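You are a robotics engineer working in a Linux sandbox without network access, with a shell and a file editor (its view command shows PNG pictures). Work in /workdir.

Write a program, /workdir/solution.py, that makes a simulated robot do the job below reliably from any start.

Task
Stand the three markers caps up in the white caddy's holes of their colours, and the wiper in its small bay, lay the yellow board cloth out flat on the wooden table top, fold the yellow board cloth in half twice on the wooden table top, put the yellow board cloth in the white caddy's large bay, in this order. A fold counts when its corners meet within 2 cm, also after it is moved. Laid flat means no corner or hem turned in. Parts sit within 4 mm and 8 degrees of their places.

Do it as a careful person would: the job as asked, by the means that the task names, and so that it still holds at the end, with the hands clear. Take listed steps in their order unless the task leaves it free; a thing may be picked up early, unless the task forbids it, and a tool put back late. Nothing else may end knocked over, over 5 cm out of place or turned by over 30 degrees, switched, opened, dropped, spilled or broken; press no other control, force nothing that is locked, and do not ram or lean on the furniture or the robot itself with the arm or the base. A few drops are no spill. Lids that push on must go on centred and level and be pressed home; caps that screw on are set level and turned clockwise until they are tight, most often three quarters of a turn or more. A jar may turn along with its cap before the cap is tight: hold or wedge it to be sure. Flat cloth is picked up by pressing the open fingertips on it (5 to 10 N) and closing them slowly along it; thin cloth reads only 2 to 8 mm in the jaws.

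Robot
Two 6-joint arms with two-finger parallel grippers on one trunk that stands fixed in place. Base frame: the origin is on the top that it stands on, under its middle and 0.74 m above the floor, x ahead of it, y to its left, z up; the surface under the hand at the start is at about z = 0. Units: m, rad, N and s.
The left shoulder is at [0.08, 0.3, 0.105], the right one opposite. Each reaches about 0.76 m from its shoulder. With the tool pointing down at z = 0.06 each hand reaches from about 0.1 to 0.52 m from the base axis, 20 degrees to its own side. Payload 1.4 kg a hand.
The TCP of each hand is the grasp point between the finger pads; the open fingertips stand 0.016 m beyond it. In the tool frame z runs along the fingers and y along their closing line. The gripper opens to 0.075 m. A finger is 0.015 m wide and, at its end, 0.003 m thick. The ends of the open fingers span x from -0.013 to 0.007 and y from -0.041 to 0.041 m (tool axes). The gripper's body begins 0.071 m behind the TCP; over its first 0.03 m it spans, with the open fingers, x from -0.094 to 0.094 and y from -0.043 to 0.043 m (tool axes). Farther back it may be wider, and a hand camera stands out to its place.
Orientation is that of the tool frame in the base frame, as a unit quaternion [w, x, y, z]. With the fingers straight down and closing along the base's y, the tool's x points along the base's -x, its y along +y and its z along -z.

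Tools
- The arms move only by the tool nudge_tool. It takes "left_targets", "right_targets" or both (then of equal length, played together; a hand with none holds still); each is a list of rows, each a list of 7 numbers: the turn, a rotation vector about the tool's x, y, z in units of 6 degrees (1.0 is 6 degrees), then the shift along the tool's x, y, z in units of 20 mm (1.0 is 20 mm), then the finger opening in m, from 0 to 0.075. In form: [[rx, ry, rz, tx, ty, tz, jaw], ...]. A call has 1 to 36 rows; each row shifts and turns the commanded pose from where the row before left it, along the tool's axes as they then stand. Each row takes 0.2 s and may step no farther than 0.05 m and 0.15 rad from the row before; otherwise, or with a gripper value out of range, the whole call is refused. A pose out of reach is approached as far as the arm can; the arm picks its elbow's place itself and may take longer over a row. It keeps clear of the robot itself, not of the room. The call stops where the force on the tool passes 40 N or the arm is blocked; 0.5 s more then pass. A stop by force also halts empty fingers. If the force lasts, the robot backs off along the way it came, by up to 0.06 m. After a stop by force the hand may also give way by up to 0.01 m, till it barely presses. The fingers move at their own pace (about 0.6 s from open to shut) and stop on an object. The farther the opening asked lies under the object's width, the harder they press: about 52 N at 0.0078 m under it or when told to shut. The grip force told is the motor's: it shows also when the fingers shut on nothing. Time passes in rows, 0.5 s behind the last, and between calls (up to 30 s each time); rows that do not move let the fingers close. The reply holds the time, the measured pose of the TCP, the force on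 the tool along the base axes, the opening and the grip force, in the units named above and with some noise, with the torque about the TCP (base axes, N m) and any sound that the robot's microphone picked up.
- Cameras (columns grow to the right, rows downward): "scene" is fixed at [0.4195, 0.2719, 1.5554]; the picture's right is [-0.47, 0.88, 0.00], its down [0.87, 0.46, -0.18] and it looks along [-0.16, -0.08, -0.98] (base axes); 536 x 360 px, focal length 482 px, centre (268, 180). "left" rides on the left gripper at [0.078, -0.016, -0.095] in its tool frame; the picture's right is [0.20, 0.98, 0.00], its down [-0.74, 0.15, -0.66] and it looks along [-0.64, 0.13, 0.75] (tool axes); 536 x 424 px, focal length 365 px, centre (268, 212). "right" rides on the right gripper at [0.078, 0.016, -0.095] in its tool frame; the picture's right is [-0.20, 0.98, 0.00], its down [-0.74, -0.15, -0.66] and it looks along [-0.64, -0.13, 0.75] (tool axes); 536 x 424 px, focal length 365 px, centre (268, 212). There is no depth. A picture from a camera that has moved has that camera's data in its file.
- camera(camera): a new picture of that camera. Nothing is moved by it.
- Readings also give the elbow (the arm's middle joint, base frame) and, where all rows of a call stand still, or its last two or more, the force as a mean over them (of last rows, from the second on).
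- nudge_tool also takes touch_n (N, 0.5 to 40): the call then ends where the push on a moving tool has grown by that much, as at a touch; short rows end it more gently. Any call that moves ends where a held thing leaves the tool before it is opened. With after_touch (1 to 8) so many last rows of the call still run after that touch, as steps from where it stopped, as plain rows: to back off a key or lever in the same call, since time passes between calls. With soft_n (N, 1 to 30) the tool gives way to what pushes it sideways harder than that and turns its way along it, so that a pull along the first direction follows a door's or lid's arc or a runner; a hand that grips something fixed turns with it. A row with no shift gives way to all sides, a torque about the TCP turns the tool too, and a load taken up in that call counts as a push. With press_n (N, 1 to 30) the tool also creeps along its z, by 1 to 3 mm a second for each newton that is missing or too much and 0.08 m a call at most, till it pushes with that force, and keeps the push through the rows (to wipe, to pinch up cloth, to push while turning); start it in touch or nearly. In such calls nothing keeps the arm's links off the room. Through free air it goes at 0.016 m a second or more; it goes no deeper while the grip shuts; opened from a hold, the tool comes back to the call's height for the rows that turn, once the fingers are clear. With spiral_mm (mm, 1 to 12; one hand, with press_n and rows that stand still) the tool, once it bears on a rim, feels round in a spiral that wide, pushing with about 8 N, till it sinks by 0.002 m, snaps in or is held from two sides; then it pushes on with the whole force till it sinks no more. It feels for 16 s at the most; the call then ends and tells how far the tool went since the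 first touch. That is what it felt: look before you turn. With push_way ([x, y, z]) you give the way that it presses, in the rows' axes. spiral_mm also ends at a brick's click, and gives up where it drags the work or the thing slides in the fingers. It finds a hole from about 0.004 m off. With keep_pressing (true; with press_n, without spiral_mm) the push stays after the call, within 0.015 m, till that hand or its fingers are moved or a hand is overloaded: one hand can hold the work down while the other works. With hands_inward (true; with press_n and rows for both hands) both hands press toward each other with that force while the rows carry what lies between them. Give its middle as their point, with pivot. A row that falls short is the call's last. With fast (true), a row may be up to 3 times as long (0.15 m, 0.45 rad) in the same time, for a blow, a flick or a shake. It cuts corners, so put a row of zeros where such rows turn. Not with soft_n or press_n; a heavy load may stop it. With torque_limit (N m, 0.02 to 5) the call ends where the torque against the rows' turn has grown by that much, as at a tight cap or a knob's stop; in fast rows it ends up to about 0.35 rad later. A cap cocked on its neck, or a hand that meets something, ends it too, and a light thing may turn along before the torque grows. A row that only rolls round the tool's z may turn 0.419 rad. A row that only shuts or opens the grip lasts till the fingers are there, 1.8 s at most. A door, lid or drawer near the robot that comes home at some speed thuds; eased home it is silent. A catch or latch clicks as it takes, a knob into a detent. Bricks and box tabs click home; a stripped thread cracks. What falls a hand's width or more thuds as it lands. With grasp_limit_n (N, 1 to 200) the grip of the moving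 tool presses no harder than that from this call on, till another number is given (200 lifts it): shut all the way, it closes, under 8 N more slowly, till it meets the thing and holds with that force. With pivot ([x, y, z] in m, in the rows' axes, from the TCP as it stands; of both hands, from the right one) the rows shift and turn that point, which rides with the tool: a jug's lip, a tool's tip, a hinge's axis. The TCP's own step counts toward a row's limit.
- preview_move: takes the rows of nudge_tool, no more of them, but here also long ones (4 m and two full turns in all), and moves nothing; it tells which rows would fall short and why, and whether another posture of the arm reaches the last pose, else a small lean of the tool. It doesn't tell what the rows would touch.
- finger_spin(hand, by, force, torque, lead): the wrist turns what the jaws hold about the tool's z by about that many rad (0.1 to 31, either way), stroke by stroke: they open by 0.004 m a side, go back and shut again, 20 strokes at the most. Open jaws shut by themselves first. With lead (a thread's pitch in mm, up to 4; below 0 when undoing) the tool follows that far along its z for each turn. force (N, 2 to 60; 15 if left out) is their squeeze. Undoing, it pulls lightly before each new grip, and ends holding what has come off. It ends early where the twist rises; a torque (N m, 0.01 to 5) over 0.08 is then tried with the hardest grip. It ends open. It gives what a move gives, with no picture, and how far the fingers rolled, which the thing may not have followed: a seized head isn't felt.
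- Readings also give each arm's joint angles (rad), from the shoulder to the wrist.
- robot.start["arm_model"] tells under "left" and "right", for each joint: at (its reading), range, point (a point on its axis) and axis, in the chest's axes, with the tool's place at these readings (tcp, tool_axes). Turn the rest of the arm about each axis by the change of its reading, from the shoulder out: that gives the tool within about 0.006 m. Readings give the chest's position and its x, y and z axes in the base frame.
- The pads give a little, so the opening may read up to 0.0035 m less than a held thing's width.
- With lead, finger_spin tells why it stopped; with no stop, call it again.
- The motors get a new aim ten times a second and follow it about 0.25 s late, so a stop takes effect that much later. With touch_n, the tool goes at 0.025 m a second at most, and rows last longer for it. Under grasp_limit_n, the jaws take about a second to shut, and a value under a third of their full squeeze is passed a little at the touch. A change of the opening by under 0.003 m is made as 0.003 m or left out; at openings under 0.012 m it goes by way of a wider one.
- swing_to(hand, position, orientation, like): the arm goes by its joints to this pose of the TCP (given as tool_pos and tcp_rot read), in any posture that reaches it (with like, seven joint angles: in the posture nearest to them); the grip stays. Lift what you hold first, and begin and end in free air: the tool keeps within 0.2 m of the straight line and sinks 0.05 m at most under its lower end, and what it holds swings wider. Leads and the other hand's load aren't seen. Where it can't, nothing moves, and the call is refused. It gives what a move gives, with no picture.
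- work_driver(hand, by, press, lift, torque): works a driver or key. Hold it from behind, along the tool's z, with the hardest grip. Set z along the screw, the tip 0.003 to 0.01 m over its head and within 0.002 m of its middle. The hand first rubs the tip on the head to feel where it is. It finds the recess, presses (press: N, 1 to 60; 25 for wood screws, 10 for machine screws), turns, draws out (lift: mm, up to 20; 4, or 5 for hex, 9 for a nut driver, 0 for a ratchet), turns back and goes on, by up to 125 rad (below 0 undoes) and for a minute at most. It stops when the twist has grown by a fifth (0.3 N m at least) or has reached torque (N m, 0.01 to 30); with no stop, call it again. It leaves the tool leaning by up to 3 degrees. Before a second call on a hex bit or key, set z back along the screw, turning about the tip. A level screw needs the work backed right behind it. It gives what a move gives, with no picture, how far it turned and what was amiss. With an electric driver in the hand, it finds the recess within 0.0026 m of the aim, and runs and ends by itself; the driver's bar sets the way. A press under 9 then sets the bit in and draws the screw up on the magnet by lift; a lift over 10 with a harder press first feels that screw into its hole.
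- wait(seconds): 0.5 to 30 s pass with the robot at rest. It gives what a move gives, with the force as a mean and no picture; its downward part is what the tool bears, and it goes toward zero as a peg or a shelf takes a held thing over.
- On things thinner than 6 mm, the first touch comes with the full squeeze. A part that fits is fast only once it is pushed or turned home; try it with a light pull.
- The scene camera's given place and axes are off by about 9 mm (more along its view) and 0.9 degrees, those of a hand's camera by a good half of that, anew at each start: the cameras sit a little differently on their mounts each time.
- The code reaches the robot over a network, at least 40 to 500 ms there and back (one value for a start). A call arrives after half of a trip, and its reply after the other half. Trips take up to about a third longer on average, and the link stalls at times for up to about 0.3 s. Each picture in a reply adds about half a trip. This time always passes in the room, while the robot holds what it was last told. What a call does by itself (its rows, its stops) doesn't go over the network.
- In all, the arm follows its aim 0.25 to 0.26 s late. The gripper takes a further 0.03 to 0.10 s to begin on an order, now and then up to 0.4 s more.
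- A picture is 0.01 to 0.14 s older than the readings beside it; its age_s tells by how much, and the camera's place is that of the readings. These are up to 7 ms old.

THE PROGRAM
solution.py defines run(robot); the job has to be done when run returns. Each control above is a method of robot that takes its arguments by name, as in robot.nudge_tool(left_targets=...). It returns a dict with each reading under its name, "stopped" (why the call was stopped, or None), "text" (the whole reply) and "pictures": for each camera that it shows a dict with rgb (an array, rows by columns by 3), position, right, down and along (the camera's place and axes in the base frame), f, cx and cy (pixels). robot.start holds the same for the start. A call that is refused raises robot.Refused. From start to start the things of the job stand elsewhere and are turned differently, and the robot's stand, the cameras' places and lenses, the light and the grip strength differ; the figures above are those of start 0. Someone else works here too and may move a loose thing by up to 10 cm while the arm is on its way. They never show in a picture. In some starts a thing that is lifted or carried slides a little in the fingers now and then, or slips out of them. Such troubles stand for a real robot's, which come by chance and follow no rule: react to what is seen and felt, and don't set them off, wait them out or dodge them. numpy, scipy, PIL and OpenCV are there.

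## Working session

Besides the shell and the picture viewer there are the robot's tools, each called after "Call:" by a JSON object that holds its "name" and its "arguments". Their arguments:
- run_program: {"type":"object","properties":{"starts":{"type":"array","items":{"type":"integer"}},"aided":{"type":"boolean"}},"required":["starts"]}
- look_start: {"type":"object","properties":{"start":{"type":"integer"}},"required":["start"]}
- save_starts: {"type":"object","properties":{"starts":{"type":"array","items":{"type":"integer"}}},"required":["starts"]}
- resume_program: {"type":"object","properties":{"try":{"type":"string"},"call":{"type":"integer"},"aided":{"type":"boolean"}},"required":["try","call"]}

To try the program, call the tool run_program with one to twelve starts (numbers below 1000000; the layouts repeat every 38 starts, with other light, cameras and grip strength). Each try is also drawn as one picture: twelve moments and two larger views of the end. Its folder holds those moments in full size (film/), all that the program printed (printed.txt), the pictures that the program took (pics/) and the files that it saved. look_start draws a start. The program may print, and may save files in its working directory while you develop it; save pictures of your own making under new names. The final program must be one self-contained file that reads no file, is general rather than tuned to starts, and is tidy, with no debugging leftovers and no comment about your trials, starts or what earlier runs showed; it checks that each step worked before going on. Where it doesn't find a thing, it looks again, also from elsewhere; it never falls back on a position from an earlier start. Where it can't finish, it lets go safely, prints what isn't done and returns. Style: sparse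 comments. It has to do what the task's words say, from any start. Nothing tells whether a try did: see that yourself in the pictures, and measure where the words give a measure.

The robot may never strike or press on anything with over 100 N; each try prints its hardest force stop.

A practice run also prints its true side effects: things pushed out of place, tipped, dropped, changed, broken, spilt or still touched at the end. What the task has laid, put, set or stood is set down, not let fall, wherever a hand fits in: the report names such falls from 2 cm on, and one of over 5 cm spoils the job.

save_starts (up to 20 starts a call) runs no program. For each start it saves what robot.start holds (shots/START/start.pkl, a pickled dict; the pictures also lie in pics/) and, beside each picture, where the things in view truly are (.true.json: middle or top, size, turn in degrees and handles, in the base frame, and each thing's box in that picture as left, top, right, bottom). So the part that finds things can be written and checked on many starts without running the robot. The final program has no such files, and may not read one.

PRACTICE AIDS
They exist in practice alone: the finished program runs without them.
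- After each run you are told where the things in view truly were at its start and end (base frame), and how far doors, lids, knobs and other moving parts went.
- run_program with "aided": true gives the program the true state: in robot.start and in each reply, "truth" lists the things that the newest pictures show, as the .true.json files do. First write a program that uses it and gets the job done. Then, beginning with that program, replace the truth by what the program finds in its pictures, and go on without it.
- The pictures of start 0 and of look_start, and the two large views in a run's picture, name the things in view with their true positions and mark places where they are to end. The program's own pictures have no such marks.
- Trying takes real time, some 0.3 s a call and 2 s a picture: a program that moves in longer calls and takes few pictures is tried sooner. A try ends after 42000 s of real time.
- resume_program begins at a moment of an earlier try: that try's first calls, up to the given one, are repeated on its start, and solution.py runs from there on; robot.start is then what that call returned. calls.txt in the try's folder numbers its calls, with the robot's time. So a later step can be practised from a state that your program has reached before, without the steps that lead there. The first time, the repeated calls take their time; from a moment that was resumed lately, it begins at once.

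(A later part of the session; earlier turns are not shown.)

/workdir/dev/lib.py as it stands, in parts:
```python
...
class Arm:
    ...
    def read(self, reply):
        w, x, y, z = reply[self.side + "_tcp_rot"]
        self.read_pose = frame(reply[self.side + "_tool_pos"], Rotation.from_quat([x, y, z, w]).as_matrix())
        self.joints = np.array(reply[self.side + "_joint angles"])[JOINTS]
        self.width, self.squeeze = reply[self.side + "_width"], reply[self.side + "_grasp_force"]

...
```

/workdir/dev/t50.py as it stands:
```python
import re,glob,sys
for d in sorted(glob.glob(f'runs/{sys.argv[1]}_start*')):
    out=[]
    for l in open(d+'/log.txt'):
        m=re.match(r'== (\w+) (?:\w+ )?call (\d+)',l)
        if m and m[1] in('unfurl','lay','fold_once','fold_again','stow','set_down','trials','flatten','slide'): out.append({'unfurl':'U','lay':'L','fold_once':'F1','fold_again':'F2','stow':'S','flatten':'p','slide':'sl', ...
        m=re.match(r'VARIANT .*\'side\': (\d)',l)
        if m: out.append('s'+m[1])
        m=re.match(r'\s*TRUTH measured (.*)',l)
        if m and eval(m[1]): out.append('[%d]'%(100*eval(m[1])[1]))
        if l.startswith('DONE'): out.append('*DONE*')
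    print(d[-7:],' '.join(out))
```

Call:
{"name": "run_program", "arguments": {"starts": [118,119,120,121,122,123,124,125,126,127,128,129], "aided": true}}

```text
start 118: the program ran to its end; ended at 2139 s after 1404 calls; force stops 0; side effects: board cloth is still touched; picture: runs/084_start118/film.png
truly, at the start (base frame, m): red board marker middle [0.392, 0.389, 0.01], turned 90.0 degrees; green board marker middle [0.328, 0.244, 0.01], turned 131.0 degrees; blue board marker middle [0.364, 0.343, 0.01], turned 95.0 degrees; orange board wiper middle [0.385, 0.527, 0.015], turned 177.0 degrees; yellow board cloth middle [0.189, 0.436, 0.018], its own corners [[0.189, 0.353, 0.001], [0.083, 0.466, 0.002], [0.147, 0.486, 0.019], [0.291, 0.414, 0.001]], 29% lying open; wooden table top top [0.151, 0.035, 0.0], turned 90.0 degrees; white caddy's large bay top [0.36, 0.665, 0.005], turned 90.0 degrees; blue t-shirt middle [0.267, -0.162, 0.025], its own corners (two of the hem, then the upper outer ends) [[0.353, -0.161, 0.002], [0.269, -0.129, 0.014], [0.29, -0.261, 0.001], [0.283, -0.088, 0.001]], the middle of its top edge [0.201, -0.249, 0.003], 19% lying open; folded blue t-shirt middle [0.315, -0.532, 0.031], turned 91.0 degrees; folded blue t-shirt middle [0.307, -0.537, 0.01], turned 89.0 degrees; white caddy middle [0.303, 0.665, 0.025], turned 90.0 degrees
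truly, at the end (base frame, m): red board marker middle [0.174, 0.603, 0.072], turned 4.0 degrees; green board marker middle [0.174, 0.664, 0.072], turned 9.0 degrees; blue board marker middle [0.169, 0.724, 0.072], turned 9.0 degrees; orange board wiper middle [0.232, 0.664, 0.02], turned -89.0 degrees; yellow board cloth middle [0.432, -0.064, 0.014], its own corners [[0.464, -0.042, 0.001], [0.504, -0.059, 0.001], [0.458, -0.121, 0.009], [0.425, -0.068, 0.001]], 14% lying open; wooden table top top [0.151, 0.035, 0.0], turned 90.0 degrees; white caddy's large bay top [0.362, 0.665, 0.005], turned 90.0 degrees; blue t-shirt middle [0.267, -0.162, 0.025], its own corners (two of the hem, then the upper outer ends) [[0.353, -0.161, 0.002], [0.269, -0.129, 0.014], [0.29, -0.261, 0.001], [0.283, -0.088, 0.001]], the middle of its top edge [0.201, -0.249, 0.003], 19% lying open; folded blue t-shirt middle [0.315, -0.532, 0.031], turned 91.0 degrees; folded blue t-shirt middle [0.307, -0.537, 0.01], turned 89.0 degrees
Stopped: time. Not done: spreading, folding and stowing the cloth.

start 119: the program ran to its end; ended at 2330 s after 1182 calls; force stops 0; side effects: none; picture: runs/084_start119/film.png
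truly, at the start (base frame, m): red board marker middle [0.355, 0.266, 0.01], turned 74.0 degrees; green board marker middle [0.321, 0.34, 0.01], turned 80.0 degrees; blue board marker middle [0.409, 0.423, 0.01], turned 71.0 degrees; orange board wiper middle [0.398, 0.514, 0.015], turned 180.0 degrees; yellow board cloth middle [0.189, 0.436, 0.018], its own corners [[0.189, 0.353, 0.001], [0.083, 0.466, 0.002], [0.147, 0.486, 0.019], [0.291, 0.414, 0.001]], 29% lying open; wooden table top top [0.151, 0.035, 0.0], turned 90.0 degrees; white caddy's large bay top [0.36, 0.665, 0.005], turned 90.0 degrees; blue t-shirt middle [0.267, -0.162, 0.025], its own corners (two of the hem, then the upper outer ends) [[0.353, -0.161, 0.002], [0.269, -0.129, 0.014], [0.29, -0.261, 0.001], [0.283, -0.088, 0.001]], the middle of its top edge [0.201, -0.249, 0.003], 19% lying open; folded blue t-shirt middle [0.315, -0.532, 0.031], turned 91.0 degrees; folded blue t-shirt middle [0.307, -0.537, 0.01], turned 89.0 degrees; white caddy middle [0.303, 0.665, 0.025], turned 90.0 degrees
truly, at the end (base frame, m): red board marker middle [0.172, 0.604, 0.072], turned 3.0 degrees; green board marker middle [0.172, 0.664, 0.072], turned 6.0 degrees; blue board marker middle [0.172, 0.725, 0.072], turned 0.0 degrees; orange board wiper middle [0.231, 0.666, 0.02], turned -90.0 degrees; yellow board cloth middle [0.283, 0.128, 0.005], its own corners [[0.223, 0.287, 0.016], [0.187, 0.018, 0.026], [0.363, 0.122, 0.001], [0.461, 0.199, 0.011]], 66% lying open; wooden table top top [0.151, 0.035, 0.0], turned 90.0 degrees; white caddy's large bay top [0.36, 0.665, 0.005], turned 90.0 degrees; blue t-shirt middle [0.267, -0.162, 0.025], its own corners (two of the hem, then the upper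 outer ends) [[0.353, -0.161, 0.002], [0.269, -0.129, 0.014], [0.29, -0.261, 0.001], [0.283, -0.088, 0.001]], the middle of its top edge [0.201, -0.249, 0.003], 19% lying open; white caddy middle [0.303, 0.665, 0.025], turned 90.0 degrees; folded blue t-shirt middle [0.315, -0.532, 0.031], turned 91.0 degrees; folded blue t-shirt middle [0.307, -0.537, 0.01], turned 89.0 degrees
Stopped: time. Not done: spreading, folding and stowing the cloth.

start 120: the program ran to its end; ended at 2317 s after 1563 calls; force stops 0; side effects: none; picture: runs/084_start120/film.png
truly, at the start (base frame, m): red board marker middle [0.384, 0.384, 0.01], turned 95.0 degrees; green board marker middle [0.336, 0.247, 0.01], turned 107.0 degrees; blue board marker middle [0.371, 0.32, 0.01], turned 105.0 degrees; orange board wiper middle [0.34, 0.507, 0.015], turned -178.0 degrees; yellow board cloth middle [0.189, 0.436, 0.018], its own corners [[0.189, 0.353, 0.001], [0.083, 0.466, 0.002], [0.147, 0.486, 0.019], [0.291, 0.414, 0.001]], 29% lying open; wooden table top top [0.151, 0.035, 0.0], turned 90.0 degrees; white caddy's large bay top [0.36, 0.665, 0.005], turned 90.0 degrees; blue t-shirt middle [0.267, -0.162, 0.025], its own corners (two of the hem, then the upper outer ends) [[0.353, -0.161, 0.002], [0.269, -0.129, 0.014], [0.29, -0.261, 0.001], [0.283, -0.088, 0.001]], the middle of its top edge [0.201, -0.249, 0.003], 19% lying open; folded blue t-shirt middle [0.315, -0.532, 0.031], turned 91.0 degrees; folded blue t-shirt middle [0.307, -0.537, 0.01], turned 89.0 degrees; white caddy middle [0.303, 0.665, 0.025], turned 90.0 degrees
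truly, at the end (base frame, m): red board marker middle [0.169, 0.605, 0.072], turned 0.0 degrees; green board marker middle [0.165, 0.665, 0.072], turned 9.0 degrees; blue board marker middle [0.169, 0.724, 0.072], turned -9.0 degrees; orange board wiper middle [0.228, 0.667, 0.02], turned -90.0 degrees; yellow board cloth middle [0.349, 0.131, 0.002], its own corners [[0.19, 0.256, 0.006], [0.469, 0.27, 0.021], [0.508, -0.007, 0.001], [0.217, -0.016, 0.017]], 97% lying open; wooden table top top [0.151, 0.035, 0.0], turned 90.0 degrees; white caddy's large bay top [0.357, 0.665, 0.005], turned 90.0 degrees; blue t-shirt middle [0.267, -0.162, 0.025], its own corners (two of the hem, then the upper outer ends) [[0.353, -0.161, 0.002], [0.269, -0.129, 0.014], [0.29, -0.261, 0.001], [0.283, -0.088, 0.001]], the middle of its top edge [0.201, -0.249, 0.003], 19% lying open; white caddy middle [0.3, 0.665, 0.025], turned 90.0 degrees; folded blue t-shirt middle [0.315, -0.532, 0.031], turned 91.0 degrees; folded blue t-shirt middle [0.307, -0.537, 0.01], turned 89.0 degrees
Stopped: time. Not done: spreading, folding and stowing the cloth.

start 121: the program ran to its end; ended at 2170 s after 1145 calls; force stops 0; side effects: none; picture: runs/084_start121/film.png
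truly, at the start (base frame, m): red board marker middle [0.395, 0.388, 0.01], turned 93.0 degrees; green board marker middle [0.312, 0.238, 0.01], turned 122.0 degrees; blue board marker middle [0.394, 0.434, 0.01], turned 88.0 degrees; orange board wiper middle [0.323, 0.507, 0.015], turned 165.0 degrees; yellow board cloth middle [0.189, 0.436, 0.018], its own corners [[0.189, 0.353, 0.001], [0.083, 0.466, 0.002], [0.147, 0.486, 0.019], [0.291, 0.414, 0.001]], 29% lying open; wooden table top top [0.151, 0.035, 0.0], turned 90.0 degrees; white caddy's large bay top [0.36, 0.665, 0.005], turned 90.0 degrees; blue t-shirt middle [0.267, -0.162, 0.025], its own corners (two of the hem, then the upper outer ends) [[0.353, -0.161, 0.002], [0.269, -0.129, 0.014], [0.29, -0.261, 0.001], [0.283, -0.088, 0.001]], the middle of its top edge [0.201, -0.249, 0.003], 19% lying open; folded blue t-shirt middle [0.315, -0.532, 0.031], turned 91.0 degrees; folded blue t-shirt middle [0.307, -0.537, 0.01], turned 89.0 degrees; white caddy middle [0.303, 0.665, 0.025], turned 90.0 degrees
truly, at the end (base frame, m): red board marker middle [0.172, 0.605, 0.072], turned 4.0 degrees; green board marker middle [0.172, 0.665, 0.072], turned -4.0 degrees; blue board marker middle [0.172, 0.725, 0.072], turned 5.0 degrees; orange board wiper middle [0.229, 0.666, 0.02], turned -90.0 degrees; yellow board cloth middle [0.299, 0.14, 0.005], its own corners [[0.208, 0.289, 0.029], [0.468, 0.228, 0.014], [0.396, 0.122, 0.001], [0.205, 0.012, 0.015]], 69% lying open; wooden table top top [0.151, 0.035, 0.0], turned 90.0 degrees; white caddy's large bay top [0.36, 0.665, 0.005], turned 90.0 degrees; blue t-shirt middle [0.267, -0.162, 0.025], its own corners (two of the hem, then the upper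 outer ends) [[0.353, -0.161, 0.002], [0.269, -0.129, 0.014], [0.29, -0.261, 0.001], [0.283, -0.088, 0.001]], the middle of its top edge [0.201, -0.249, 0.003], 19% lying open; white caddy middle [0.304, 0.665, 0.025], turned 90.0 degrees; folded blue t-shirt middle [0.315, -0.532, 0.031], turned 91.0 degrees; folded blue t-shirt middle [0.307, -0.537, 0.01], turned 89.0 degrees
Stopped: time. Not done: spreading, folding and stowing the cloth.

start 122: the program ran to its end; ended at 2412 s after 1620 calls; force stops 0; side effects: none; picture: runs/084_start122/film.png
truly, at the start (base frame, m): red board marker middle [0.404, 0.375, 0.01], turned 93.0 degrees; green board marker middle [0.262, 0.267, 0.01], turned 71.0 degrees; blue board marker middle [0.4, 0.422, 0.01], turned 88.0 degrees; orange board wiper middle [0.373, 0.507, 0.015], turned -156.0 degrees; yellow board cloth middle [0.189, 0.436, 0.018], its own corners [[0.189, 0.353, 0.001], [0.083, 0.466, 0.002], [0.147, 0.486, 0.019], [0.291, 0.414, 0.001]], 29% lying open; wooden table top top [0.151, 0.035, 0.0], turned 90.0 degrees; white caddy's large bay top [0.36, 0.665, 0.005], turned 90.0 degrees; blue t-shirt middle [0.267, -0.162, 0.025], its own corners (two of the hem, then the upper outer ends) [[0.353, -0.161, 0.002], [0.269, -0.129, 0.014], [0.29, -0.261, 0.001], [0.283, -0.088, 0.001]], the middle of its top edge [0.201, -0.249, 0.003], 19% lying open; folded blue t-shirt middle [0.315, -0.532, 0.031], turned 91.0 degrees; folded blue t-shirt middle [0.307, -0.537, 0.01], turned 89.0 degrees; white caddy middle [0.303, 0.665, 0.025], turned 90.0 degrees
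truly, at the end (base frame, m): red board marker middle [0.173, 0.607, 0.072], turned 3.0 degrees; green board marker middle [0.173, 0.667, 0.072], turned 3.0 degrees; blue board marker middle [0.173, 0.726, 0.072], turned 5.0 degrees; orange board wiper middle [0.23, 0.664, 0.02], turned -90.0 degrees; yellow board cloth middle [0.365, 0.669, 0.009], its own corners [[0.43, 0.597, 0.007], [0.434, 0.6, 0.006], [0.443, 0.604, 0.01], [0.44, 0.601, 0.006]], 27% lying open; wooden table top top [0.151, 0.035, 0.0], turned 90.0 degrees; white caddy's large bay top [0.361, 0.665, 0.005], turned 90.0 degrees; blue t-shirt middle [0.267, -0.162, 0.025], its own corners (two of the hem, then the upper outer ends) [[0.353, -0.161, 0.002], [0.269, -0.129, 0.014], [0.29, -0.261, 0.001], [0.283, -0.088, 0.001]], the middle of its top edge [0.201, -0.249, 0.003], 19% lying open; white caddy middle [0.304, 0.665, 0.025], turned 90.0 degrees; folded blue t-shirt middle [0.315, -0.532, 0.031], turned 91.0 degrees; folded blue t-shirt middle [0.307, -0.537, 0.01], turned 89.0 degrees
Stopped: time. Not done: spreading, folding and stowing the cloth.

start 123: the program ran to its end; ended at 2456 s after 1659 calls; force stops 0; side effects: none; picture: runs/084_start123/film.png
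truly, at the start (base frame, m): red board marker middle [0.414, 0.278, 0.01], turned 93.0 degrees; green board marker middle [0.372, 0.364, 0.01], turned 95.0 degrees; blue board marker middle [0.268, 0.322, 0.01], turned 93.0 degrees; orange board wiper middle [0.402, 0.503, 0.015], turned 165.0 degrees; yellow board cloth middle [0.189, 0.436, 0.018], its own corners [[0.189, 0.353, 0.001], [0.083, 0.466, 0.002], [0.147, 0.486, 0.019], [0.291, 0.414, 0.001]], 29% lying open; wooden table top top [0.151, 0.035, 0.0], turned 90.0 degrees; white caddy's large bay top [0.36, 0.665, 0.005], turned 90.0 degrees; blue t-shirt middle [0.267, -0.162, 0.025], its own corners (two of the hem, then the upper outer ends) [[0.353, -0.161, 0.002], [0.269, -0.129, 0.014], [0.29, -0.261, 0.001], [0.283, -0.088, 0.001]], the middle of its top edge [0.201, -0.249, 0.003], 19% lying open; folded blue t-shirt middle [0.315, -0.532, 0.031], turned 91.0 degrees; folded blue t-shirt middle [0.307, -0.537, 0.01], turned 89.0 degrees; white caddy middle [0.303, 0.665, 0.025], turned 90.0 degrees
truly, at the end (base frame, m): red board marker middle [0.171, 0.605, 0.072], turned 4.0 degrees; green board marker middle [0.172, 0.666, 0.072], turned 4.0 degrees; blue board marker middle [0.172, 0.726, 0.072], turned -4.0 degrees; orange board wiper middle [0.228, 0.666, 0.02], turned -90.0 degrees; yellow board cloth middle [0.358, 0.661, 0.01], its own corners [[0.429, 0.598, 0.009], [0.433, 0.598, 0.007], [0.442, 0.603, 0.014], [0.433, 0.597, 0.011]], 27% lying open; wooden table top top [0.151, 0.035, 0.0], turned 90.0 degrees; white caddy's large bay top [0.36, 0.665, 0.005], turned 90.0 degrees; blue t-shirt middle [0.267, -0.162, 0.025], its own corners (two of the hem, then the upper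 outer ends) [[0.353, -0.161, 0.002], [0.269, -0.129, 0.014], [0.29, -0.261, 0.001], [0.283, -0.088, 0.001]], the middle of its top edge [0.201, -0.249, 0.003], 19% lying open; white caddy middle [0.303, 0.665, 0.025], turned 90.0 degrees; folded blue t-shirt middle [0.315, -0.532, 0.031], turned 91.0 degrees; folded blue t-shirt middle [0.307, -0.537, 0.01], turned 89.0 degrees
DONE 1654 84 15

start 124: the program ran to its end; ended at 2207 s after 1139 calls; force stops 0; side effects: none; picture: runs/084_start124/film.png
truly, at the start (base frame, m): red board marker middle [0.382, 0.38, 0.01], turned 99.0 degrees; green board marker middle [0.295, 0.218, 0.01], turned 59.0 degrees; blue board marker middle [0.381, 0.457, 0.01], turned 99.0 degrees; orange board wiper middle [0.338, 0.523, 0.015], turned 177.0 degrees; yellow board cloth middle [0.189, 0.436, 0.018], its own corners [[0.189, 0.353, 0.001], [0.083, 0.466, 0.002], [0.147, 0.486, 0.019], [0.291, 0.414, 0.001]], 29% lying open; wooden table top top [0.151, 0.035, 0.0], turned 90.0 degrees; white caddy's large bay top [0.36, 0.665, 0.005], turned 90.0 degrees; white caddy middle [0.303, 0.665, 0.025], turned 90.0 degrees; blue t-shirt middle [0.267, -0.162, 0.025], its own corners (two of the hem, then the upper outer ends) [[0.353, -0.161, 0.002], [0.269, -0.129, 0.014], [0.29, -0.261, 0.001], [0.283, -0.088, 0.001]], the middle of its top edge [0.201, -0.249, 0.003], 19% lying open; folded blue t-shirt middle [0.315, -0.532, 0.031], turned 91.0 degrees; folded blue t-shirt middle [0.307, -0.537, 0.01], turned 89.0 degrees
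truly, at the end (base frame, m): blue board marker middle [0.173, 0.726, 0.072], turned 4.0 degrees; orange board wiper middle [0.23, 0.664, 0.02], turned -89.0 degrees; yellow board cloth middle [0.354, 0.12, 0.002], its own corners [[0.509, 0.031, 0.003], [0.498, 0.262, 0.006], [0.205, 0.258, 0.001], [0.215, 0.05, 0.001]], 87% lying open; wooden table top top [0.151, 0.035, 0.0], turned 90.0 degrees; white caddy's large bay top [0.361, 0.665, 0.005], turned 90.0 degrees; blue t-shirt middle [0.268, -0.162, 0.025], its own corners (two of the hem, then the upper outer ends) [[0.353, -0.161, 0.002], [0.269, -0.129, 0.014], [0.29, -0.261, 0.001], [0.283, -0.088, 0.001]], the middle of its top edge [0.201, -0.249, 0.003], 19% lying open; white caddy middle [0.304, 0.665, 0.025], turned 90.0 degrees; folded blue t-shirt middle [0.315, -0.532, 0.031], turned 91.0 degrees; folded blue t-shirt middle [0.307, -0.537, 0.01], turned 89.0 degrees
DONE 705 47 14
Stopped: time. Not done: spreading, folding and stowing the cloth.

start 125: the program ran to its end; ended at 2258 s after 1474 calls; force stops 0; side effects: none; picture: runs/084_start125/film.png
truly, at the start (base frame, m): red board marker middle [0.397, 0.256, 0.01], turned 131.0 degrees; green board marker middle [0.404, 0.385, 0.01], turned 85.0 degrees; blue board marker middle [0.383, 0.433, 0.01], turned 93.0 degrees; orange board wiper middle [0.331, 0.498, 0.015], turned 173.0 degrees; yellow board cloth middle [0.189, 0.436, 0.018], its own corners [[0.189, 0.353, 0.001], [0.083, 0.466, 0.002], [0.147, 0.486, 0.019], [0.291, 0.414, 0.001]], 29% lying open; wooden table top top [0.151, 0.035, 0.0], turned 90.0 degrees; white caddy's large bay top [0.36, 0.665, 0.005], turned 90.0 degrees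; blue t-shirt middle [0.267, -0.162, 0.025], its own corners (two of the hem, then the upper outer ends) [[0.353, -0.161, 0.002], [0.269, -0.129, 0.014], [0.29, -0.261, 0.001], [0.283, -0.088, 0.001]], the middle of its top edge [0.201, -0.249, 0.003], 19% lying open; folded blue t-shirt middle [0.315, -0.532, 0.031], turned 91.0 degrees; folded blue t-shirt middle [0.307, -0.537, 0.01], turned 89.0 degrees; white caddy middle [0.303, 0.665, 0.025], turned 90.0 degrees
truly, at the end (base frame, m): red board marker middle [0.172, 0.604, 0.072], turned 3.0 degrees; green board marker middle [0.172, 0.664, 0.072], turned -3.0 degrees; blue board marker middle [0.172, 0.725, 0.072], turned 6.0 degrees; orange board wiper middle [0.228, 0.666, 0.02], turned -90.0 degrees; yellow board cloth middle [0.318, 0.146, 0.004], its own corners [[0.172, 0.037, 0.028], [0.196, 0.284, 0.014], [0.484, 0.27, 0.005], [0.401, -0.01, 0.007]], 82% lying open; wooden table top top [0.151, 0.035, 0.0], turned 90.0 degrees; white caddy's large bay top [0.36, 0.665, 0.005], turned 90.0 degrees; blue t-shirt middle [0.267, -0.162, 0.025], its own corners (two of the hem, then the upper outer ends) [[0.353, -0.161, 0.002], [0.269, -0.129, 0.014], [0.29, -0.261, 0.001], [0.283, -0.088, 0.001]], the middle of its top edge [0.201, -0.249, 0.003], 19% lying open; white caddy middle [0.303, 0.665, 0.025], turned 90.0 degrees; folded blue t-shirt middle [0.315, -0.532, 0.031], turned 91.0 degrees; folded blue t-shirt middle [0.307, -0.537, 0.01], turned 89.0 degrees
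DONE 1196 59 15
Stopped: time. Not done: spreading, folding and stowing the cloth.

start 126: the program ran to its end; ended at 2138 s after 1399 calls; force stops 0; side effects: none; picture: runs/084_start126/film.png
truly, at the start (base frame, m): red board marker middle [0.391, 0.39, 0.01], turned 96.0 degrees; green board marker middle [0.306, 0.218, 0.01], turned 110.0 degrees; blue board marker middle [0.383, 0.433, 0.01], turned 93.0 degrees; orange board wiper middle [0.39, 0.5, 0.015], turned 163.0 degrees; yellow board cloth middle [0.189, 0.436, 0.018], its own corners [[0.189, 0.353, 0.001], [0.083, 0.466, 0.002], [0.147, 0.486, 0.019], [0.291, 0.414, 0.001]], 29% lying open; wooden table top top [0.151, 0.035, 0.0], turned 90.0 degrees; white caddy's large bay top [0.36, 0.665, 0.005], turned 90.0 degrees; blue t-shirt middle [0.267, -0.162, 0.025], its own corners (two of the hem, then the upper outer ends) [[0.353, -0.161, 0.002], [0.269, -0.129, 0.014], [0.29, -0.261, 0.001], [0.283, -0.088, 0.001]], the middle of its top edge [0.201, -0.249, 0.003], 19% lying open; folded blue t-shirt middle [0.315, -0.532, 0.031], turned 91.0 degrees; folded blue t-shirt middle [0.307, -0.537, 0.01], turned 89.0 degrees; white caddy middle [0.303, 0.665, 0.025], turned 90.0 degrees
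truly, at the end (base frame, m): red board marker middle [0.172, 0.604, 0.072], turned 3.0 degrees; green board marker middle [0.167, 0.666, 0.072], turned 9.0 degrees; blue board marker middle [0.167, 0.726, 0.072], turned 9.0 degrees; orange board wiper middle [0.229, 0.666, 0.02], turned -90.0 degrees; yellow board cloth middle [0.354, 0.119, 0.002], its own corners [[0.497, -0.034, 0.005], [0.502, 0.255, 0.001], [0.211, 0.266, 0.009], [0.208, -0.015, 0.001]], 97% lying open; wooden table top top [0.151, 0.035, 0.0], turned 90.0 degrees; white caddy's large bay top [0.359, 0.665, 0.005], turned 90.0 degrees; blue t-shirt middle [0.267, -0.162, 0.025], its own corners (two of the hem, then the upper outer ends) [[0.353, -0.161, 0.002], [0.269, -0.129, 0.014], [0.29, -0.261, 0.001], [0.283, -0.088, 0.001]], the middle of its top edge [0.201, -0.249, 0.003], 19% lying open; white caddy middle [0.303, 0.665, 0.025], turned 90.0 degrees; folded blue t-shirt middle [0.315, -0.532, 0.031], turned 91.0 degrees; folded blue t-shirt middle [0.307, -0.537, 0.01], turned 89.0 degrees
Stopped: time. Not done: spreading, folding and stowing the cloth.

start 127: the program ran to its end; ended at 2090 s after 1251 calls; force stops 0; side effects: none; picture: runs/084_start127/film.png
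truly, at the start (base frame, m): red board marker middle [0.322, 0.28, 0.01], turned 106.0 degrees; green board marker middle [0.376, 0.363, 0.01], turned 92.0 degrees; blue board marker middle [0.378, 0.414, 0.01], turned 92.0 degrees; orange board wiper middle [0.424, 0.496, 0.015], turned -178.0 degrees; yellow board cloth middle [0.189, 0.436, 0.018], its own corners [[0.189, 0.353, 0.001], [0.083, 0.466, 0.002], [0.147, 0.486, 0.019], [0.291, 0.414, 0.001]], 29% lying open; wooden table top top [0.151, 0.035, 0.0], turned 90.0 degrees; white caddy's large bay top [0.36, 0.665, 0.005], turned 90.0 degrees; blue t-shirt middle [0.267, -0.162, 0.025], its own corners (two of the hem, then the upper outer ends) [[0.353, -0.161, 0.002], [0.269, -0.129, 0.014], [0.29, -0.261, 0.001], [0.283, -0.088, 0.001]], the middle of its top edge [0.201, -0.249, 0.003], 19% lying open; folded blue t-shirt middle [0.315, -0.532, 0.031], turned 91.0 degrees; folded blue t-shirt middle [0.307, -0.537, 0.01], turned 89.0 degrees; white caddy middle [0.303, 0.665, 0.025], turned 90.0 degrees
truly, at the end (base frame, m): red board marker middle [0.174, 0.603, 0.072], turned 3.0 degrees; green board marker middle [0.173, 0.663, 0.072], turned 0.0 degrees; blue board marker middle [0.169, 0.723, 0.072], turned 7.0 degrees; orange board wiper middle [0.231, 0.663, 0.02], turned -90.0 degrees; yellow board cloth middle [0.361, 0.663, 0.009], its own corners [[0.438, 0.591, 0.008], [0.435, 0.593, 0.011], [0.425, 0.597, 0.006], [0.427, 0.596, 0.008]], 27% lying open; wooden table top top [0.151, 0.035, 0.0], turned 90.0 degrees; white caddy's large bay top [0.361, 0.665, 0.005], turned 90.0 degrees; blue t-shirt middle [0.267, -0.162, 0.025], its own corners (two of the hem, then the upper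 outer ends) [[0.353, -0.161, 0.002], [0.269, -0.129, 0.014], [0.29, -0.261, 0.001], [0.283, -0.088, 0.001]], the middle of its top edge [0.201, -0.249, 0.003], 19% lying open; white caddy middle [0.305, 0.664, 0.025], turned 90.0 degrees; folded blue t-shirt middle [0.315, -0.532, 0.031], turned 91.0 degrees; folded blue t-shirt middle [0.307, -0.537, 0.01], turned 89.0 degrees
DONE 1247 70 14

start 128: the program ran to its end; ended at 2286 s after 1427 calls; force stops 0; side effects: none; picture: runs/084_start128/film.png
truly, at the start (base frame, m): red board marker middle [0.292, 0.251, 0.01], turned 91.0 degrees; green board marker middle [0.29, 0.312, 0.01], turned 91.0 degrees; blue board marker middle [0.398, 0.405, 0.01], turned 63.0 degrees; orange board wiper middle [0.39, 0.503, 0.015], turned -169.0 degrees; yellow board cloth middle [0.189, 0.436, 0.018], its own corners [[0.189, 0.353, 0.001], [0.083, 0.466, 0.002], [0.147, 0.486, 0.019], [0.291, 0.414, 0.001]], 29% lying open; wooden table top top [0.151, 0.035, 0.0], turned 90.0 degrees; white caddy's large bay top [0.36, 0.665, 0.005], turned 90.0 degrees; blue t-shirt middle [0.267, -0.162, 0.025], its own corners (two of the hem, then the upper outer ends) [[0.353, -0.161, 0.002], [0.269, -0.129, 0.014], [0.29, -0.261, 0.001], [0.283, -0.088, 0.001]], the middle of its top edge [0.201, -0.249, 0.003], 19% lying open; folded blue t-shirt middle [0.315, -0.532, 0.031], turned 91.0 degrees; folded blue t-shirt middle [0.307, -0.537, 0.01], turned 89.0 degrees; white caddy middle [0.303, 0.665, 0.025], turned 90.0 degrees
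truly, at the end (base frame, m): red board marker middle [0.171, 0.603, 0.072], turned 4.0 degrees; green board marker middle [0.171, 0.665, 0.072], turned 9.0 degrees; blue board marker middle [0.171, 0.725, 0.072], turned 9.0 degrees; orange board wiper middle [0.227, 0.665, 0.02], turned -90.0 degrees; yellow board cloth middle [0.352, 0.116, 0.002], its own corners [[0.494, -0.036, 0.006], [0.201, -0.022, 0.006], [0.214, 0.267, 0.001], [0.5, 0.251, 0.001]], 98% lying open; wooden table top top [0.151, 0.035, 0.0], turned 90.0 degrees; white caddy's large bay top [0.359, 0.665, 0.005], turned 90.0 degrees; blue t-shirt middle [0.267, -0.162, 0.025], its own corners (two of the hem, then the upper outer ends) [[0.353, -0.161, 0.002], [0.269, -0.129, 0.014], [0.29, -0.261, 0.001], [0.283, -0.088, 0.001]], the middle of its top edge [0.201, -0.249, 0.003], 19% lying open; white caddy middle [0.302, 0.665, 0.025], turned 90.0 degrees; folded blue t-shirt middle [0.315, -0.532, 0.031], turned 91.0 degrees; folded blue t-shirt middle [0.307, -0.537, 0.01], turned 89.0 degrees
DONE 948 48 9
Stopped: time. Not done: spreading, folding and stowing the cloth.

start 129: the program ran to its end; ended at 2315 s after 1307 calls; force stops 0; side effects: none; picture: runs/084_start129/film.png
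truly, at the start (base frame, m): red board marker middle [0.383, 0.383, 0.01], turned 93.0 degrees; green board marker middle [0.403, 0.268, 0.01], turned 54.0 degrees; blue board marker middle [0.397, 0.432, 0.01], turned 87.0 degrees; orange board wiper middle [0.351, 0.501, 0.015], turned 178.0 degrees; yellow board cloth middle [0.189, 0.436, 0.018], its own corners [[0.189, 0.353, 0.001], [0.083, 0.466, 0.002], [0.147, 0.486, 0.019], [0.291, 0.414, 0.001]], 29% lying open; wooden table top top [0.151, 0.035, 0.0], turned 90.0 degrees; white caddy's large bay top [0.36, 0.665, 0.005], turned 90.0 degrees; blue t-shirt middle [0.267, -0.162, 0.025], its own corners (two of the hem, then the upper outer ends) [[0.353, -0.161, 0.002], [0.269, -0.129, 0.014], [0.29, -0.261, 0.001], [0.283, -0.088, 0.001]], the middle of its top edge [0.201, -0.249, 0.003], 19% lying open; folded blue t-shirt middle [0.315, -0.532, 0.031], turned 91.0 degrees; folded blue t-shirt middle [0.307, -0.537, 0.01], turned 89.0 degrees; white caddy middle [0.303, 0.665, 0.025], turned 90.0 degrees
truly, at the end (base frame, m): red board marker middle [0.174, 0.604, 0.072], turned 3.0 degrees; green board marker middle [0.174, 0.665, 0.072], turned 6.0 degrees; blue board marker middle [0.174, 0.726, 0.072], turned 6.0 degrees; orange board wiper middle [0.232, 0.665, 0.02], turned -90.0 degrees; yellow board cloth middle [0.334, 0.102, 0.002], its own corners [[0.46, -0.065, 0.007], [0.499, 0.222, 0.001], [0.205, 0.263, 0.001], [0.179, -0.005, 0.023]], 98% lying open; wooden table top top [0.151, 0.035, 0.0], turned 90.0 degrees; white caddy's large bay top [0.361, 0.665, 0.005], turned 90.0 degrees; blue t-shirt middle [0.267, -0.162, 0.025], its own corners (two of the hem, then the upper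 outer ends) [[0.353, -0.161, 0.002], [0.269, -0.129, 0.014], [0.29, -0.261, 0.001], [0.283, -0.088, 0.001]], the middle of its top edge [0.201, -0.249, 0.003], 19% lying open; white caddy middle [0.305, 0.665, 0.025], turned 90.0 degrees; folded blue t-shirt middle [0.315, -0.532, 0.031], turned 91.0 degrees; folded blue t-shirt middle [0.307, -0.537, 0.01], turned 89.0 degrees
Stopped: time. Not done: spreading, folding and stowing the cloth.
```

```bash
cd /workdir
sed -i "s/'stow':'S',/'stow':'S','flatten':'p','slide':'sl',/; s/'stow','set_down','trials')/'stow','set_down','trials','flatten','slide')/" dev/t50.py; python3 - <<'E'
s=open('/workdir/dev/t50.py').read()
s=s.replace("    print(d[-7:]","        if l.startswith('DONE'): out.append('*DONE*')\n    print(d[-7:]")
open('/workdir/dev/t50.py','w').write(s)
E
python3 dev/t50.py 084; grep -h "VARIANT" runs/084_start1*/log.txt | cut -c1-40 | tr '\n' ' '; grep -h "!!" runs/084_start1*/log.txt | cut -c1-70 | sort | uniq -c | sort -rn
```

```text
tart118 [28] U L [78] L [98] L [98] [99] L [97] L [98] x [99] L [96] L [96] U x [25] U L [93] L [96] L [95] L [90] U L [80] L [89] L [94] L [91] U x [41] U L [41] U L [74] U x [24] U L [42] U L [76] L [98] [99] F1 [51] U L [96] L [98] [99] L [99] [99] L [99] [100] F1 [52] U x x
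tart119 [28] U L [59] U L [77] L [82] U L [95] [98] L [98] [99] F1 [51] F2 x [51] F2 x [51] U L [86] L [98] [100] F1 [51] U L [70] L [79] L [97] [99] F1 [51] U L [86] L [97] [99] L [97] [98] F1 [51] F2 [28] p [28] S [28] sl [28] sl [28] sl [28] U L [90] L [99] [100] L x [31] U L x
tart120 [28] U L [36] U L [79] L [97] [100] F1 [50] U L [83] L [98] [98] F1 [52] F2 [26] p [26] U x [14] U x [22] U L [65] U L [52] U L [77] L [94] [99] L [95] L [98] [99] F1 [49] U L [84] L [98] [100] F1 [52] U L [75] L [91] L [93] L [93] [94] L [97] [99] L [98] [98] L x
tart121 [28] U L [75] L [88] L [95] [93] L [90] U L [51] U L [96] [99] L [100] [99] F1 [39] U x [38] U L [76] L [87] L [86] U L [85] L [99] [100] F1 [51] U L [74] L [94] [99] F1 [49] U L [75] L [95] L [97] [100] F1 [51] F2 [27] S [26] sl [28] sl [28] sl [27] U L x
tart122 [28] U L x [27] U L [80] L [96] x [98] L [100] [99] L [97] [100] F1 [51] F2 [27] S x [27] sl [27] sl [27] sl [27] U L [91] L [96] x [99] L [97] [99] F1 [51] U L [70] L [86] L [98] [99] F1 [52] U L [95] L [96] [98] L [96] [99] L [98] [99] L [96] [99] L [97] L [93] U L [88] x [95] L [95] L [98] [98] L x [37] U L [82] L [82] U L [85] L [98] [99] F1 [51] F2 [27] S x x
tart123 [28] U L [87] L [98] [99] L [98] [99] L [97] [99] L [98] [99] F1 [52] F2 [26] S [26] sl [26] sl [26] sl [26] U L [91] L [97] [99] F1 [51] F2 [28] S [27] sl [28] sl [28] sl [28] U L [77] L [99] [100] F1 [51] F2 [26] p [26] U L [89] L [98] [99] L [98] [100] L [98] [100] L [96] [98] L [99] [96] L [82] U L [86] L [99] [99] F1 [51] F2 [28] p [28] U x [28] U L [86] L [97] [96] L [99] [98] F1 [52] F2 [27] S [27] sl [27] sl [27] sl [27] *DONE*
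tart124 [28] U L [85] L [99] [100] F1 [51] F2 [30] U x [51] U x [26] U L [68] L [79] L x [32] U L [86] L [99] [100] F1 [50] F2 [27] S [27] *DONE* [27] U L x [22] U L [89] L x [72] U L [76] L [79] L [97] [99] F1 [46] U L [57] L [81] L x [72] L [84] L x
tart125 [28] U L [78] L [98] [100] F1 [52] F2 [28] S [27] sl [27] sl [27] sl [27] U x [45] U x [23] U L [79] L [99] [98] L [99] [100] F1 [52] U x [51] U L [53] U L [85] L x [64] L [100] [100] F1 [52] F2 [26] p [27] U L [91] L [99] [98] F1 [51] F2 x [51] F2 [25] S x [25] S [26] *DONE* [26] U L [64] U L [67] U L [72] L [97] [99] F1 [48] U L x
tart126 [28] U L [74] L [98] [98] L [97] [99] L [97] [100] F1 [53] F2 [28] U L [38] U L [83] L [98] [99] L [100] [100] L [96] [98] L [98] [99] L [98] [99] L [97] [99] U L [44] U L [72] L [80] U x [25] U x [27] U L [41] U L [73] L [97] [98] L [97] [98] L [94] L [92] U L [88] L [78] U L [86] L x
tart127 [28] U L [85] L [98] [99] L [98] [100] F1 [52] U x [27] U L [85] L [100] L [99] [99] L [98] [100] F1 [52] F2 [27] p [27] U L [44] U L [60] U L [88] L [98] [98] L [96] [98] L [97] L [95] [96] L [95] [95] L [99] [99] U x [37] U x [23] U L [77] L [95] [99] F1 [50] F2 [27] S [27] sl [27] sl [27] *DONE*
tart128 [28] U L [82] L [97] [99] L [99] [99] L [99] L [99] L [100] [99] L [97] [99] U L [92] L x [72] L [96] L [96] L [95] L x [96] [98] U L x [24] U L [84] L [99] [100] L [99] [99] F1 [51] F2 [27] S [26] *DONE* [26] U L [71] U L [86] L [98] [98] F1 [51] U L [68] x [67] U L [77] L [99] [100] F1 [51] U L [87] L x
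tart129 [28] U L [84] L x [98] [99] F1 [47] U L [37] U L [74] L [84] L [84] U L [85] L [95] L [98] [98] L [98] [99] L [98] [98] F1 [50] F2 [27] p [27] U L [77] L [84] L [97] [99] F1 [53] U L [81] L [97] [99] F1 [50] U L [96] [99] L [99] [99] L [97] [98] L [99] [99] L [96] L [98] [98] L x
VARIANT stow='corner',depth=24 00:50:01 VARIANT stow='corner',depth=20 00:50:10 VARIANT stow='corner',depth=20 00:50:01 VARIANT stow='corner',depth=20 00:50:01 VARIANT stow='corner',depth=24 00:50:01 VARIANT stow='corner',depth=24 00:50:01 VARIANT stow='corner',depth=20 00:50:10 VARIANT stow='corner',depth=24 00:50:09 VARIANT stow='corner',depth=20 00:50:01 VARIANT stow='corner',depth=20 00:50:11 VARIANT stow='corner',depth=24 00:50:10 VARIANT stow='corner',depth=24 00:50:10      12   !! carry the cloth slipped out
     10   !! put_away time
      9   !! hover an arm was stopped on its way: the arm fell short
      6   !! seat_wiper the wiper did not go in
      6   !! carry the arm fell short
      5   !! catch the hanging corner was not caught
      2   !! spread the fingers closed on nothing
      2   !! shovel the cloth has moved
      2   !! measure an arm was stopped on its way: the arm fell short
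      1   !! unfurl the fingers closed on nothing
      1   !! shovel the left hand cannot reach [0.42 0.27 0.02]
      1   !! shovel the left hand cannot reach [0.41 0.27 0.02]
      1   !! pluck the fingers closed on nothing
      1   !! close_on an arm was stopped on its way: the arm fell short
      1   !! carry stopped in row 2 (left hand): the arm was blocked (hand on 
```

```bash
cd /workdir; cat dev/t69.py; echo ----; cat dev/t70.py; echo ----; cat dev/t76.py; echo ----; cat dev/t78.py; echo; grep -H "SPREAD" runs/084_start1*/log.txt | sed 's/runs.084_start//; s/.log.txt: *SPREAD//' | cut -c1-60 | awk '{printf "%s | ", $0; if (NR%3==0) print ""}'
```

```text
# quad just before fold_once vs truth + result
import re,glob,sys,numpy as np
for d in sorted(sum([glob.glob(f'runs/{r}_start*') for r in sys.argv[1].split(',')],[])):
    L=open(d+'/log.txt').read().splitlines(); q=None; row=None; nth=0; order=None; last=None
    for l in L:
        if l.startswith('  quad') and not row: q=l
        if l.startswith('== '):
            if row: print(row); row=None
            if l.startswith('== fold_once'):
                nth+=1; m=re.match(r'  quad (\S+) \[\[.*\]\] (\[.*?\]) dents (\[.*?\]) blunts (\[.*?\]) (.*)',q)
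                row='%s/%d %s len%s d%2d b%2d sk%d'%(d[5:8]+'s'+d.split('start')[1],nth,m[1],np.array(eval(m[2])),max(eval(m[3])),max(eval(m[4])),max(map(int,m[5].strip('[]').split())))
                C=np.array(last[0]); o=np.argsort(C[:,0]); order=sorted(o[:2],key=lambda k:-C[k,1])+sorted(o[2:],key=lambda k:C[k,1]); P=C[order]
                row+=' | true %s z%s top%2d'%(np.linalg.norm(P-np.roll(P,-1,0),axis=1).astype(int),P[:,2],last[2]*1000)
        m=re.match(r'\s*TRUTH ([\w ]+?) (\[.*)',l)
        if m and eval(m[2]):
            t=eval(m[2]); C=np.array(t[0])
            if not row: last=t
            if row and m[1]=='measured' and '->' not in row: NL,NR,FR,FL=C[order]; row+=' -> L%s R%s'%(NL-FL,NR-FR)
        if row and l.startswith('  quad') and 'len2' not in row:
            m=re.match(r'  quad (\S+) \[\[.*\]\] (\[.*?\]) dents (\[.*?\])',l); row+=' len2%s'%np.array(eval(m[2])); q=l
        if row and '!!' in l: row+=l[:20]
    if row: print(row)
----
# fold_again: strip before (truth errors), result, outline after
import re,glob,sys,numpy as np
from itertools import combinations
for d in sorted(sum([glob.glob(f'runs/{r}_start*') for r in sys.argv[1].split(',')],[])):
    L=open(d+'/log.txt').read().splitlines(); row=None; order=None; last=None; f=lambda v:'%4d%4d%3d'%tuple(v); V={}
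    for l in L:
        if l.startswith('VARIANT'): V=eval('dict(%s)'%l[8:-9])
        if l.startswith('== '):
            if row and not l.startswith('== set_down'): print(row); row=None
            if l.startswith('== fold_once'):
                C=np.array(last[0]); o=np.argsort(C[:,0]); order=sorted(o[:2],key=lambda k:-C[k,1])+sorted(o[2:],key=lambda k:C[k,1])
            if l.startswith('== fold_again'):
                NL,NR,FR,FL=np.array(last[0])[order]; row='%s %4s %s L%s R%s'%(d[5:8]+'s'+d.split('start')[1],l.split()[3],V.get(sys.argv[2],'') if len(sys.argv)>2 else '',f(NL-FL),f(NR-FR))
        m=re.match(r'\s*TRUTH ([\w ]+?) (\[.*)',l)
        if m and eval(m[2]):
            last=eval(m[2]); C=np.array(last[0])
            if row and m[1]=='measured' and '->' not in row:
                NL,NR,FR,FL=C[order]; row+=' -> NR%s NL%s FL%s max %3d xy %3d'%(f(NR-FR),f(NL-FR),f(FL-FR),max(np.linalg.norm(a-b) for a,b in combinations(C,2)),max(np.linalg.norm((a-b)[:2]) for a,b in combinations(C,2)))
        if row and l.startswith('SCOOP'): s=eval(l[6:]); row+=' w%.1f'%s['w']
        if row and l.startswith('  cover'): row+=' c'+l[8:]
        if row and l.startswith('  quad') and ' q' not in row:
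            m=re.match(r'  quad (\S+) \[\[.*\]\] (\[.*?\]) dents (\[.*?\])',l); row+=' q%s %s d%d'%(m[1],np.array(eval(m[2])),max(eval(m[3])))
        if row and '!!' in l: row+=' '+l[5:35]
    if row: print(row)
----
import re,glob,sys,numpy as np,collections
G=collections.defaultdict(list)
for d in sorted(sum([glob.glob(f'runs/{r}_start*') for r in sys.argv[1].split(',')],[])):
    for l in open(d+'/log.txt'):
        if l.startswith('SCOOP'):
            s=eval(l[6:]); G[(s['kind'],s['arm'],'far' if s['io']<-.3 else 'near' if s['io']>.3 else 'side',s['depth'])].append(s)
for k in sorted(G):
    S=G[k]
    if len(S)>=4: print(k,len(S),'held %.2f'%np.mean([s['held'] for s in S]),*['%s %.1f+-%.1f'%(n,np.mean([s[n] for s in S]),np.std([s[n] for s in S])) for n in ('true_tilt','true_gap','z','lean')],'w',np.histogram([s['w'] for s in S],[-1,.15,.9,1.3,1.6,1.9,2.3,9])[0])
----
# per re-lay: hold's distance from the weak corner, and that corner's height afterwards
import re,glob,sys,numpy as np
rows=[]
for d in sorted(sum([glob.glob(f'runs/{r}_start*') for r in sys.argv[1].split(',')],[])):
    cur=None; before=None; prev={}
    for l in open(d+'/log.txt'):
        if l.startswith('== spread'): cur=dict(p=[],s={},b=before,call=int(l.split()[3]))
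        elif l.startswith('== ') and not l.startswith('== lay'): cur=None
        m=re.match(r'  sight (\[.*?\]) (\[.*\])',l)
        if m and cur: cur['p'].append(np.add(eval(m[1]),eval(m[2])))
        if l.startswith('SCOOP') and cur: s=eval(l[6:]); cur['s'][s['arm']]=s
        m=re.match(r'\s*TRUTH measured (.*)',l)
        if m and eval(m[1]):
            C,o,_=eval(m[1]); C=np.array(C)
            if cur and cur['b'] is not None and len(cur['s'])==2 and o>.93:
                B,ob=cur['b']
                for k in range(4):
                    ds=[np.linalg.norm((p-B[k])[:2]) for p in cur['p']]; i=int(np.argmin(ds))
                    if ds[i]<75 and C[k,0]<300:
                        arm='l' if C[k,1]>120 else 'r'; s=cur['s'][arm]
                        rows.append((k%2,'far' if B[k,0]>330 else 'near',arm,int(ds[i]),s['depth'],s['w'],B[k,2],C[k,2],prev.get(k,-1),d[5:8]+'s'+d.split('start')[1],cur['call'])); prev[k]=C[k,2]
            before=(C,o); cur=None
for weak in (1,0):
  for side in ('far','near'):
    for arm in 'lr':
        R=[r for r in rows if r[:3]==(weak,side,arm)]; print('weak' if weak else 'strong',side,arm,len(R),np.histogram([r[7] for r in R],[-9,7,14,21,99])[0])
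        if weak and side=='far':
            for fresh in (1,0): print('   ','first' if fresh else 'again',' '.join('%d:%s%d'%(r[3],'' if fresh else '%d>'%r[8],r[7]) for r in sorted(R,key=lambda r:r[3]) if (r[8]<0)==fresh))
        if weak and side=='near': print('   ',' '.join('%d:%d>%d'%(r[3],r[6],r[7]) for r in sorted(R,key=lambda r:r[3])))

118 fold_once l 1107 est 18.8 true 12.8 in -134 | 118 fold_once l 1352 est 38.1 true 34.5 in -133 | 119 fold_once l 399 est 13.8 true 15.3 in -136 | 
119 fold_once r 401 est 5.6 true 3.0 in 132 | 119 fold_once l 420 est 14.3 true 15.3 in -137 | 119 fold_once r 422 est 6.2 true 3.0 in 132 | 
119 fold_once l 441 est 15.4 true 15.3 in -137 | 119 fold_once l 573 est 20.1 true 10.8 in -135 | 119 fold_once l 741 est 34.1 true 53.7 in -134 | 
119 fold_once l 915 est 13.9 true 15.5 in -130 | 119 fold_once r 917 est 9.1 true 9.9 in 139 | 119 fold_again r 944 est 22.4 true 23.3 in 141 | 
119 fold_again r 958 est 17.5 true 23.4 in 140 | 120 fold_once l 559 est 18.0 true 17.7 in -132 | 120 fold_once l 679 est 8.2 true 8.1 in -136 | 
120 fold_once r 681 est 5.0 true 4.7 in 133 | 120 fold_again r 708 est 38.4 true 26.5 in 129 | 120 fold_again r 725 est 30.0 true 21.0 in 131 | 
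120 fold_once l 1159 est 4.1 true 24.5 in -135 | 120 fold_once r 1161 est 18.8 true 18.4 in 134 | 120 fold_once l 1280 est 7.6 true 9.5 in -135 | 
120 fold_once r 1282 est 29.0 true 20.1 in 134 | 121 fold_once l 753 est 43.3 true 58.0 in -140 | 121 fold_once l 876 est 9.9 true 9.0 in -134 | 
121 fold_once r 878 est 24.4 true 33.3 in 134 | 121 fold_once l 1013 est 4.8 true 5.7 in -136 | 121 fold_once r 1015 est 13.1 true 12.6 in 132 | 
121 fold_again r 1046 est 10.4 true 18.7 in 133 | 122 fold_once l 436 est 4.6 true 4.1 in -132 | 122 fold_once r 438 est 7.5 true 5.1 in 137 | 
122 fold_again r 467 est 17.3 true 15.8 in 137 | 122 fold_once l 732 est 4.4 true 1.7 in -138 | 122 fold_once r 734 est 44.6 true 18.1 in 132 | 
122 fold_once l 1557 est 6.8 true 5.7 in -131 | 122 fold_once r 1559 est 7.9 true 5.4 in 138 | 122 fold_again r 1586 est 18.5 true 16.1 in 139 | 
123 fold_once l 426 est 14.5 true 15.6 in -132 | 123 fold_once r 428 est 14.1 true 9.7 in 139 | 123 fold_again r 455 est 14.1 true 17.3 in 137 | 
123 fold_once l 647 est 9.7 true 9.6 in -136 | 123 fold_once r 649 est 6.5 true 5.2 in 133 | 123 fold_again r 676 est 17.9 true 19.7 in 133 | 
123 fold_once l 858 est 4.8 true 14.1 in -137 | 123 fold_once r 860 est 5.8 true 16.3 in 134 | 123 fold_again r 887 est 21.4 true 28.8 in 133 | 
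123 fold_again r 901 est 21.6 true 28.6 in 133 | 123 fold_once l 1302 est 8.5 true 8.1 in -135 | 123 fold_once r 1304 est 10.6 true 8.5 in 133 | 
123 fold_again r 1333 est 25.0 true 23.0 in 131 | 123 fold_again r 1345 est 24.2 true 23.0 in 130 | 123 fold_once l 1564 est 10.2 true 9.2 in -135 | 
123 fold_once r 1566 est 10.5 true 7.9 in 135 | 123 fold_again r 1595 est 11.1 true 14.5 in 135 | 123 stow l 1652 est 13.7 true 14.8 in 137 | 
123 stow l 1654 est 14.0 true 14.8 in 137 | 124 fold_once l 251 est 6.6 true 5.5 in -136 | 124 fold_once r 253 est 4.6 true 2.4 in 133 | 
124 fold_once l 648 est 5.0 true 2.0 in -130 | 124 fold_once r 650 est 11.7 true 15.2 in 139 | 124 fold_again r 677 est 10.2 true 14.6 in 136 | 
124 stow l 703 est 7.9 true 14.0 in 131 | 124 stow l 705 est 7.8 true 14.0 in 131 | 125 fold_once l 279 est 6.5 true 5.1 in -134 | 
125 fold_once r 281 est 4.4 true 3.5 in 136 | 125 fold_again r 310 est 18.3 true 19.7 in 127 | 125 fold_once l 683 est 20.3 true 20.0 in -132 | 
125 fold_once l 923 est 13.4 true 14.2 in -133 | 125 fold_once r 925 est 8.6 true 7.1 in 134 | 125 fold_again r 954 est 27.3 true 23.2 in 137 | 
125 fold_again r 966 est 21.9 true 17.7 in 135 | 125 fold_once l 1096 est 10.1 true 8.5 in -131 | 125 fold_once r 1098 est 14.5 true 11.4 in 139 | 
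125 fold_once l 1117 est 10.0 true 8.5 in -131 | 125 fold_once r 1119 est 14.0 true 11.4 in 139 | 125 fold_again r 1146 est 10.3 true 14.5 in 137 | 
125 fold_again r 1166 est 10.0 true 14.5 in 136 | 125 stow l 1194 est 9.8 true 14.7 in 128 | 125 stow l 1196 est 10.4 true 14.7 in 128 | 
125 fold_once l 1434 est 20.8 true 19.3 in -138 | 126 fold_once l 400 est 7.9 true 6.8 in -134 | 126 fold_once r 402 est 6.4 true 4.5 in 135 | 
127 fold_once l 308 est 34.1 true 35.6 in -138 | 127 fold_once l 560 est 8.7 true 10.5 in -132 | 127 fold_once r 562 est 8.9 true 6.4 in 137 | 
127 fold_again r 591 est 30.0 true 27.3 in 134 | 127 fold_again r 605 est 28.6 true 25.7 in 134 | 127 fold_once l 1168 est 6.0 true 3.7 in -133 | 
127 fold_once r 1170 est 11.9 true 15.5 in 136 | 127 fold_again r 1197 est 8.3 true 15.1 in 134 | 127 stow l 1245 est 9.6 true 14.5 in 133 | 
127 stow l 1247 est 9.0 true 14.5 in 133 | 128 fold_once l 889 est 5.0 true 3.7 in -137 | 128 fold_once r 891 est 11.2 true 11.4 in 133 | 
128 fold_again r 920 est 10.1 true 10.2 in 129 | 128 stow l 946 est 7.6 true 8.6 in 130 | 128 stow l 948 est 10.7 true 8.6 in 130 | 
128 fold_once l 1128 est 14.0 true 10.7 in -137 | 128 fold_once r 1130 est 21.1 true 15.6 in 132 | 128 fold_once l 1357 est 15.7 true 13.2 in -136 | 
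129 fold_once l 662 est 9.4 true 8.8 in -134 | 129 fold_once r 664 est 11.7 true 10.0 in 135 | 129 fold_again r 693 est 32.2 true 24.9 in 135 | 
129 fold_again r 705 est 30.8 true 21.9 in 135 | 129 fold_once l 860 est 30.2 true 20.8 in -134 | 129 fold_once l 980 est 10.8 true 8.6 in -131 | 
129 fold_once r 982 est 15.9 true 10.7 in 137 | 
```

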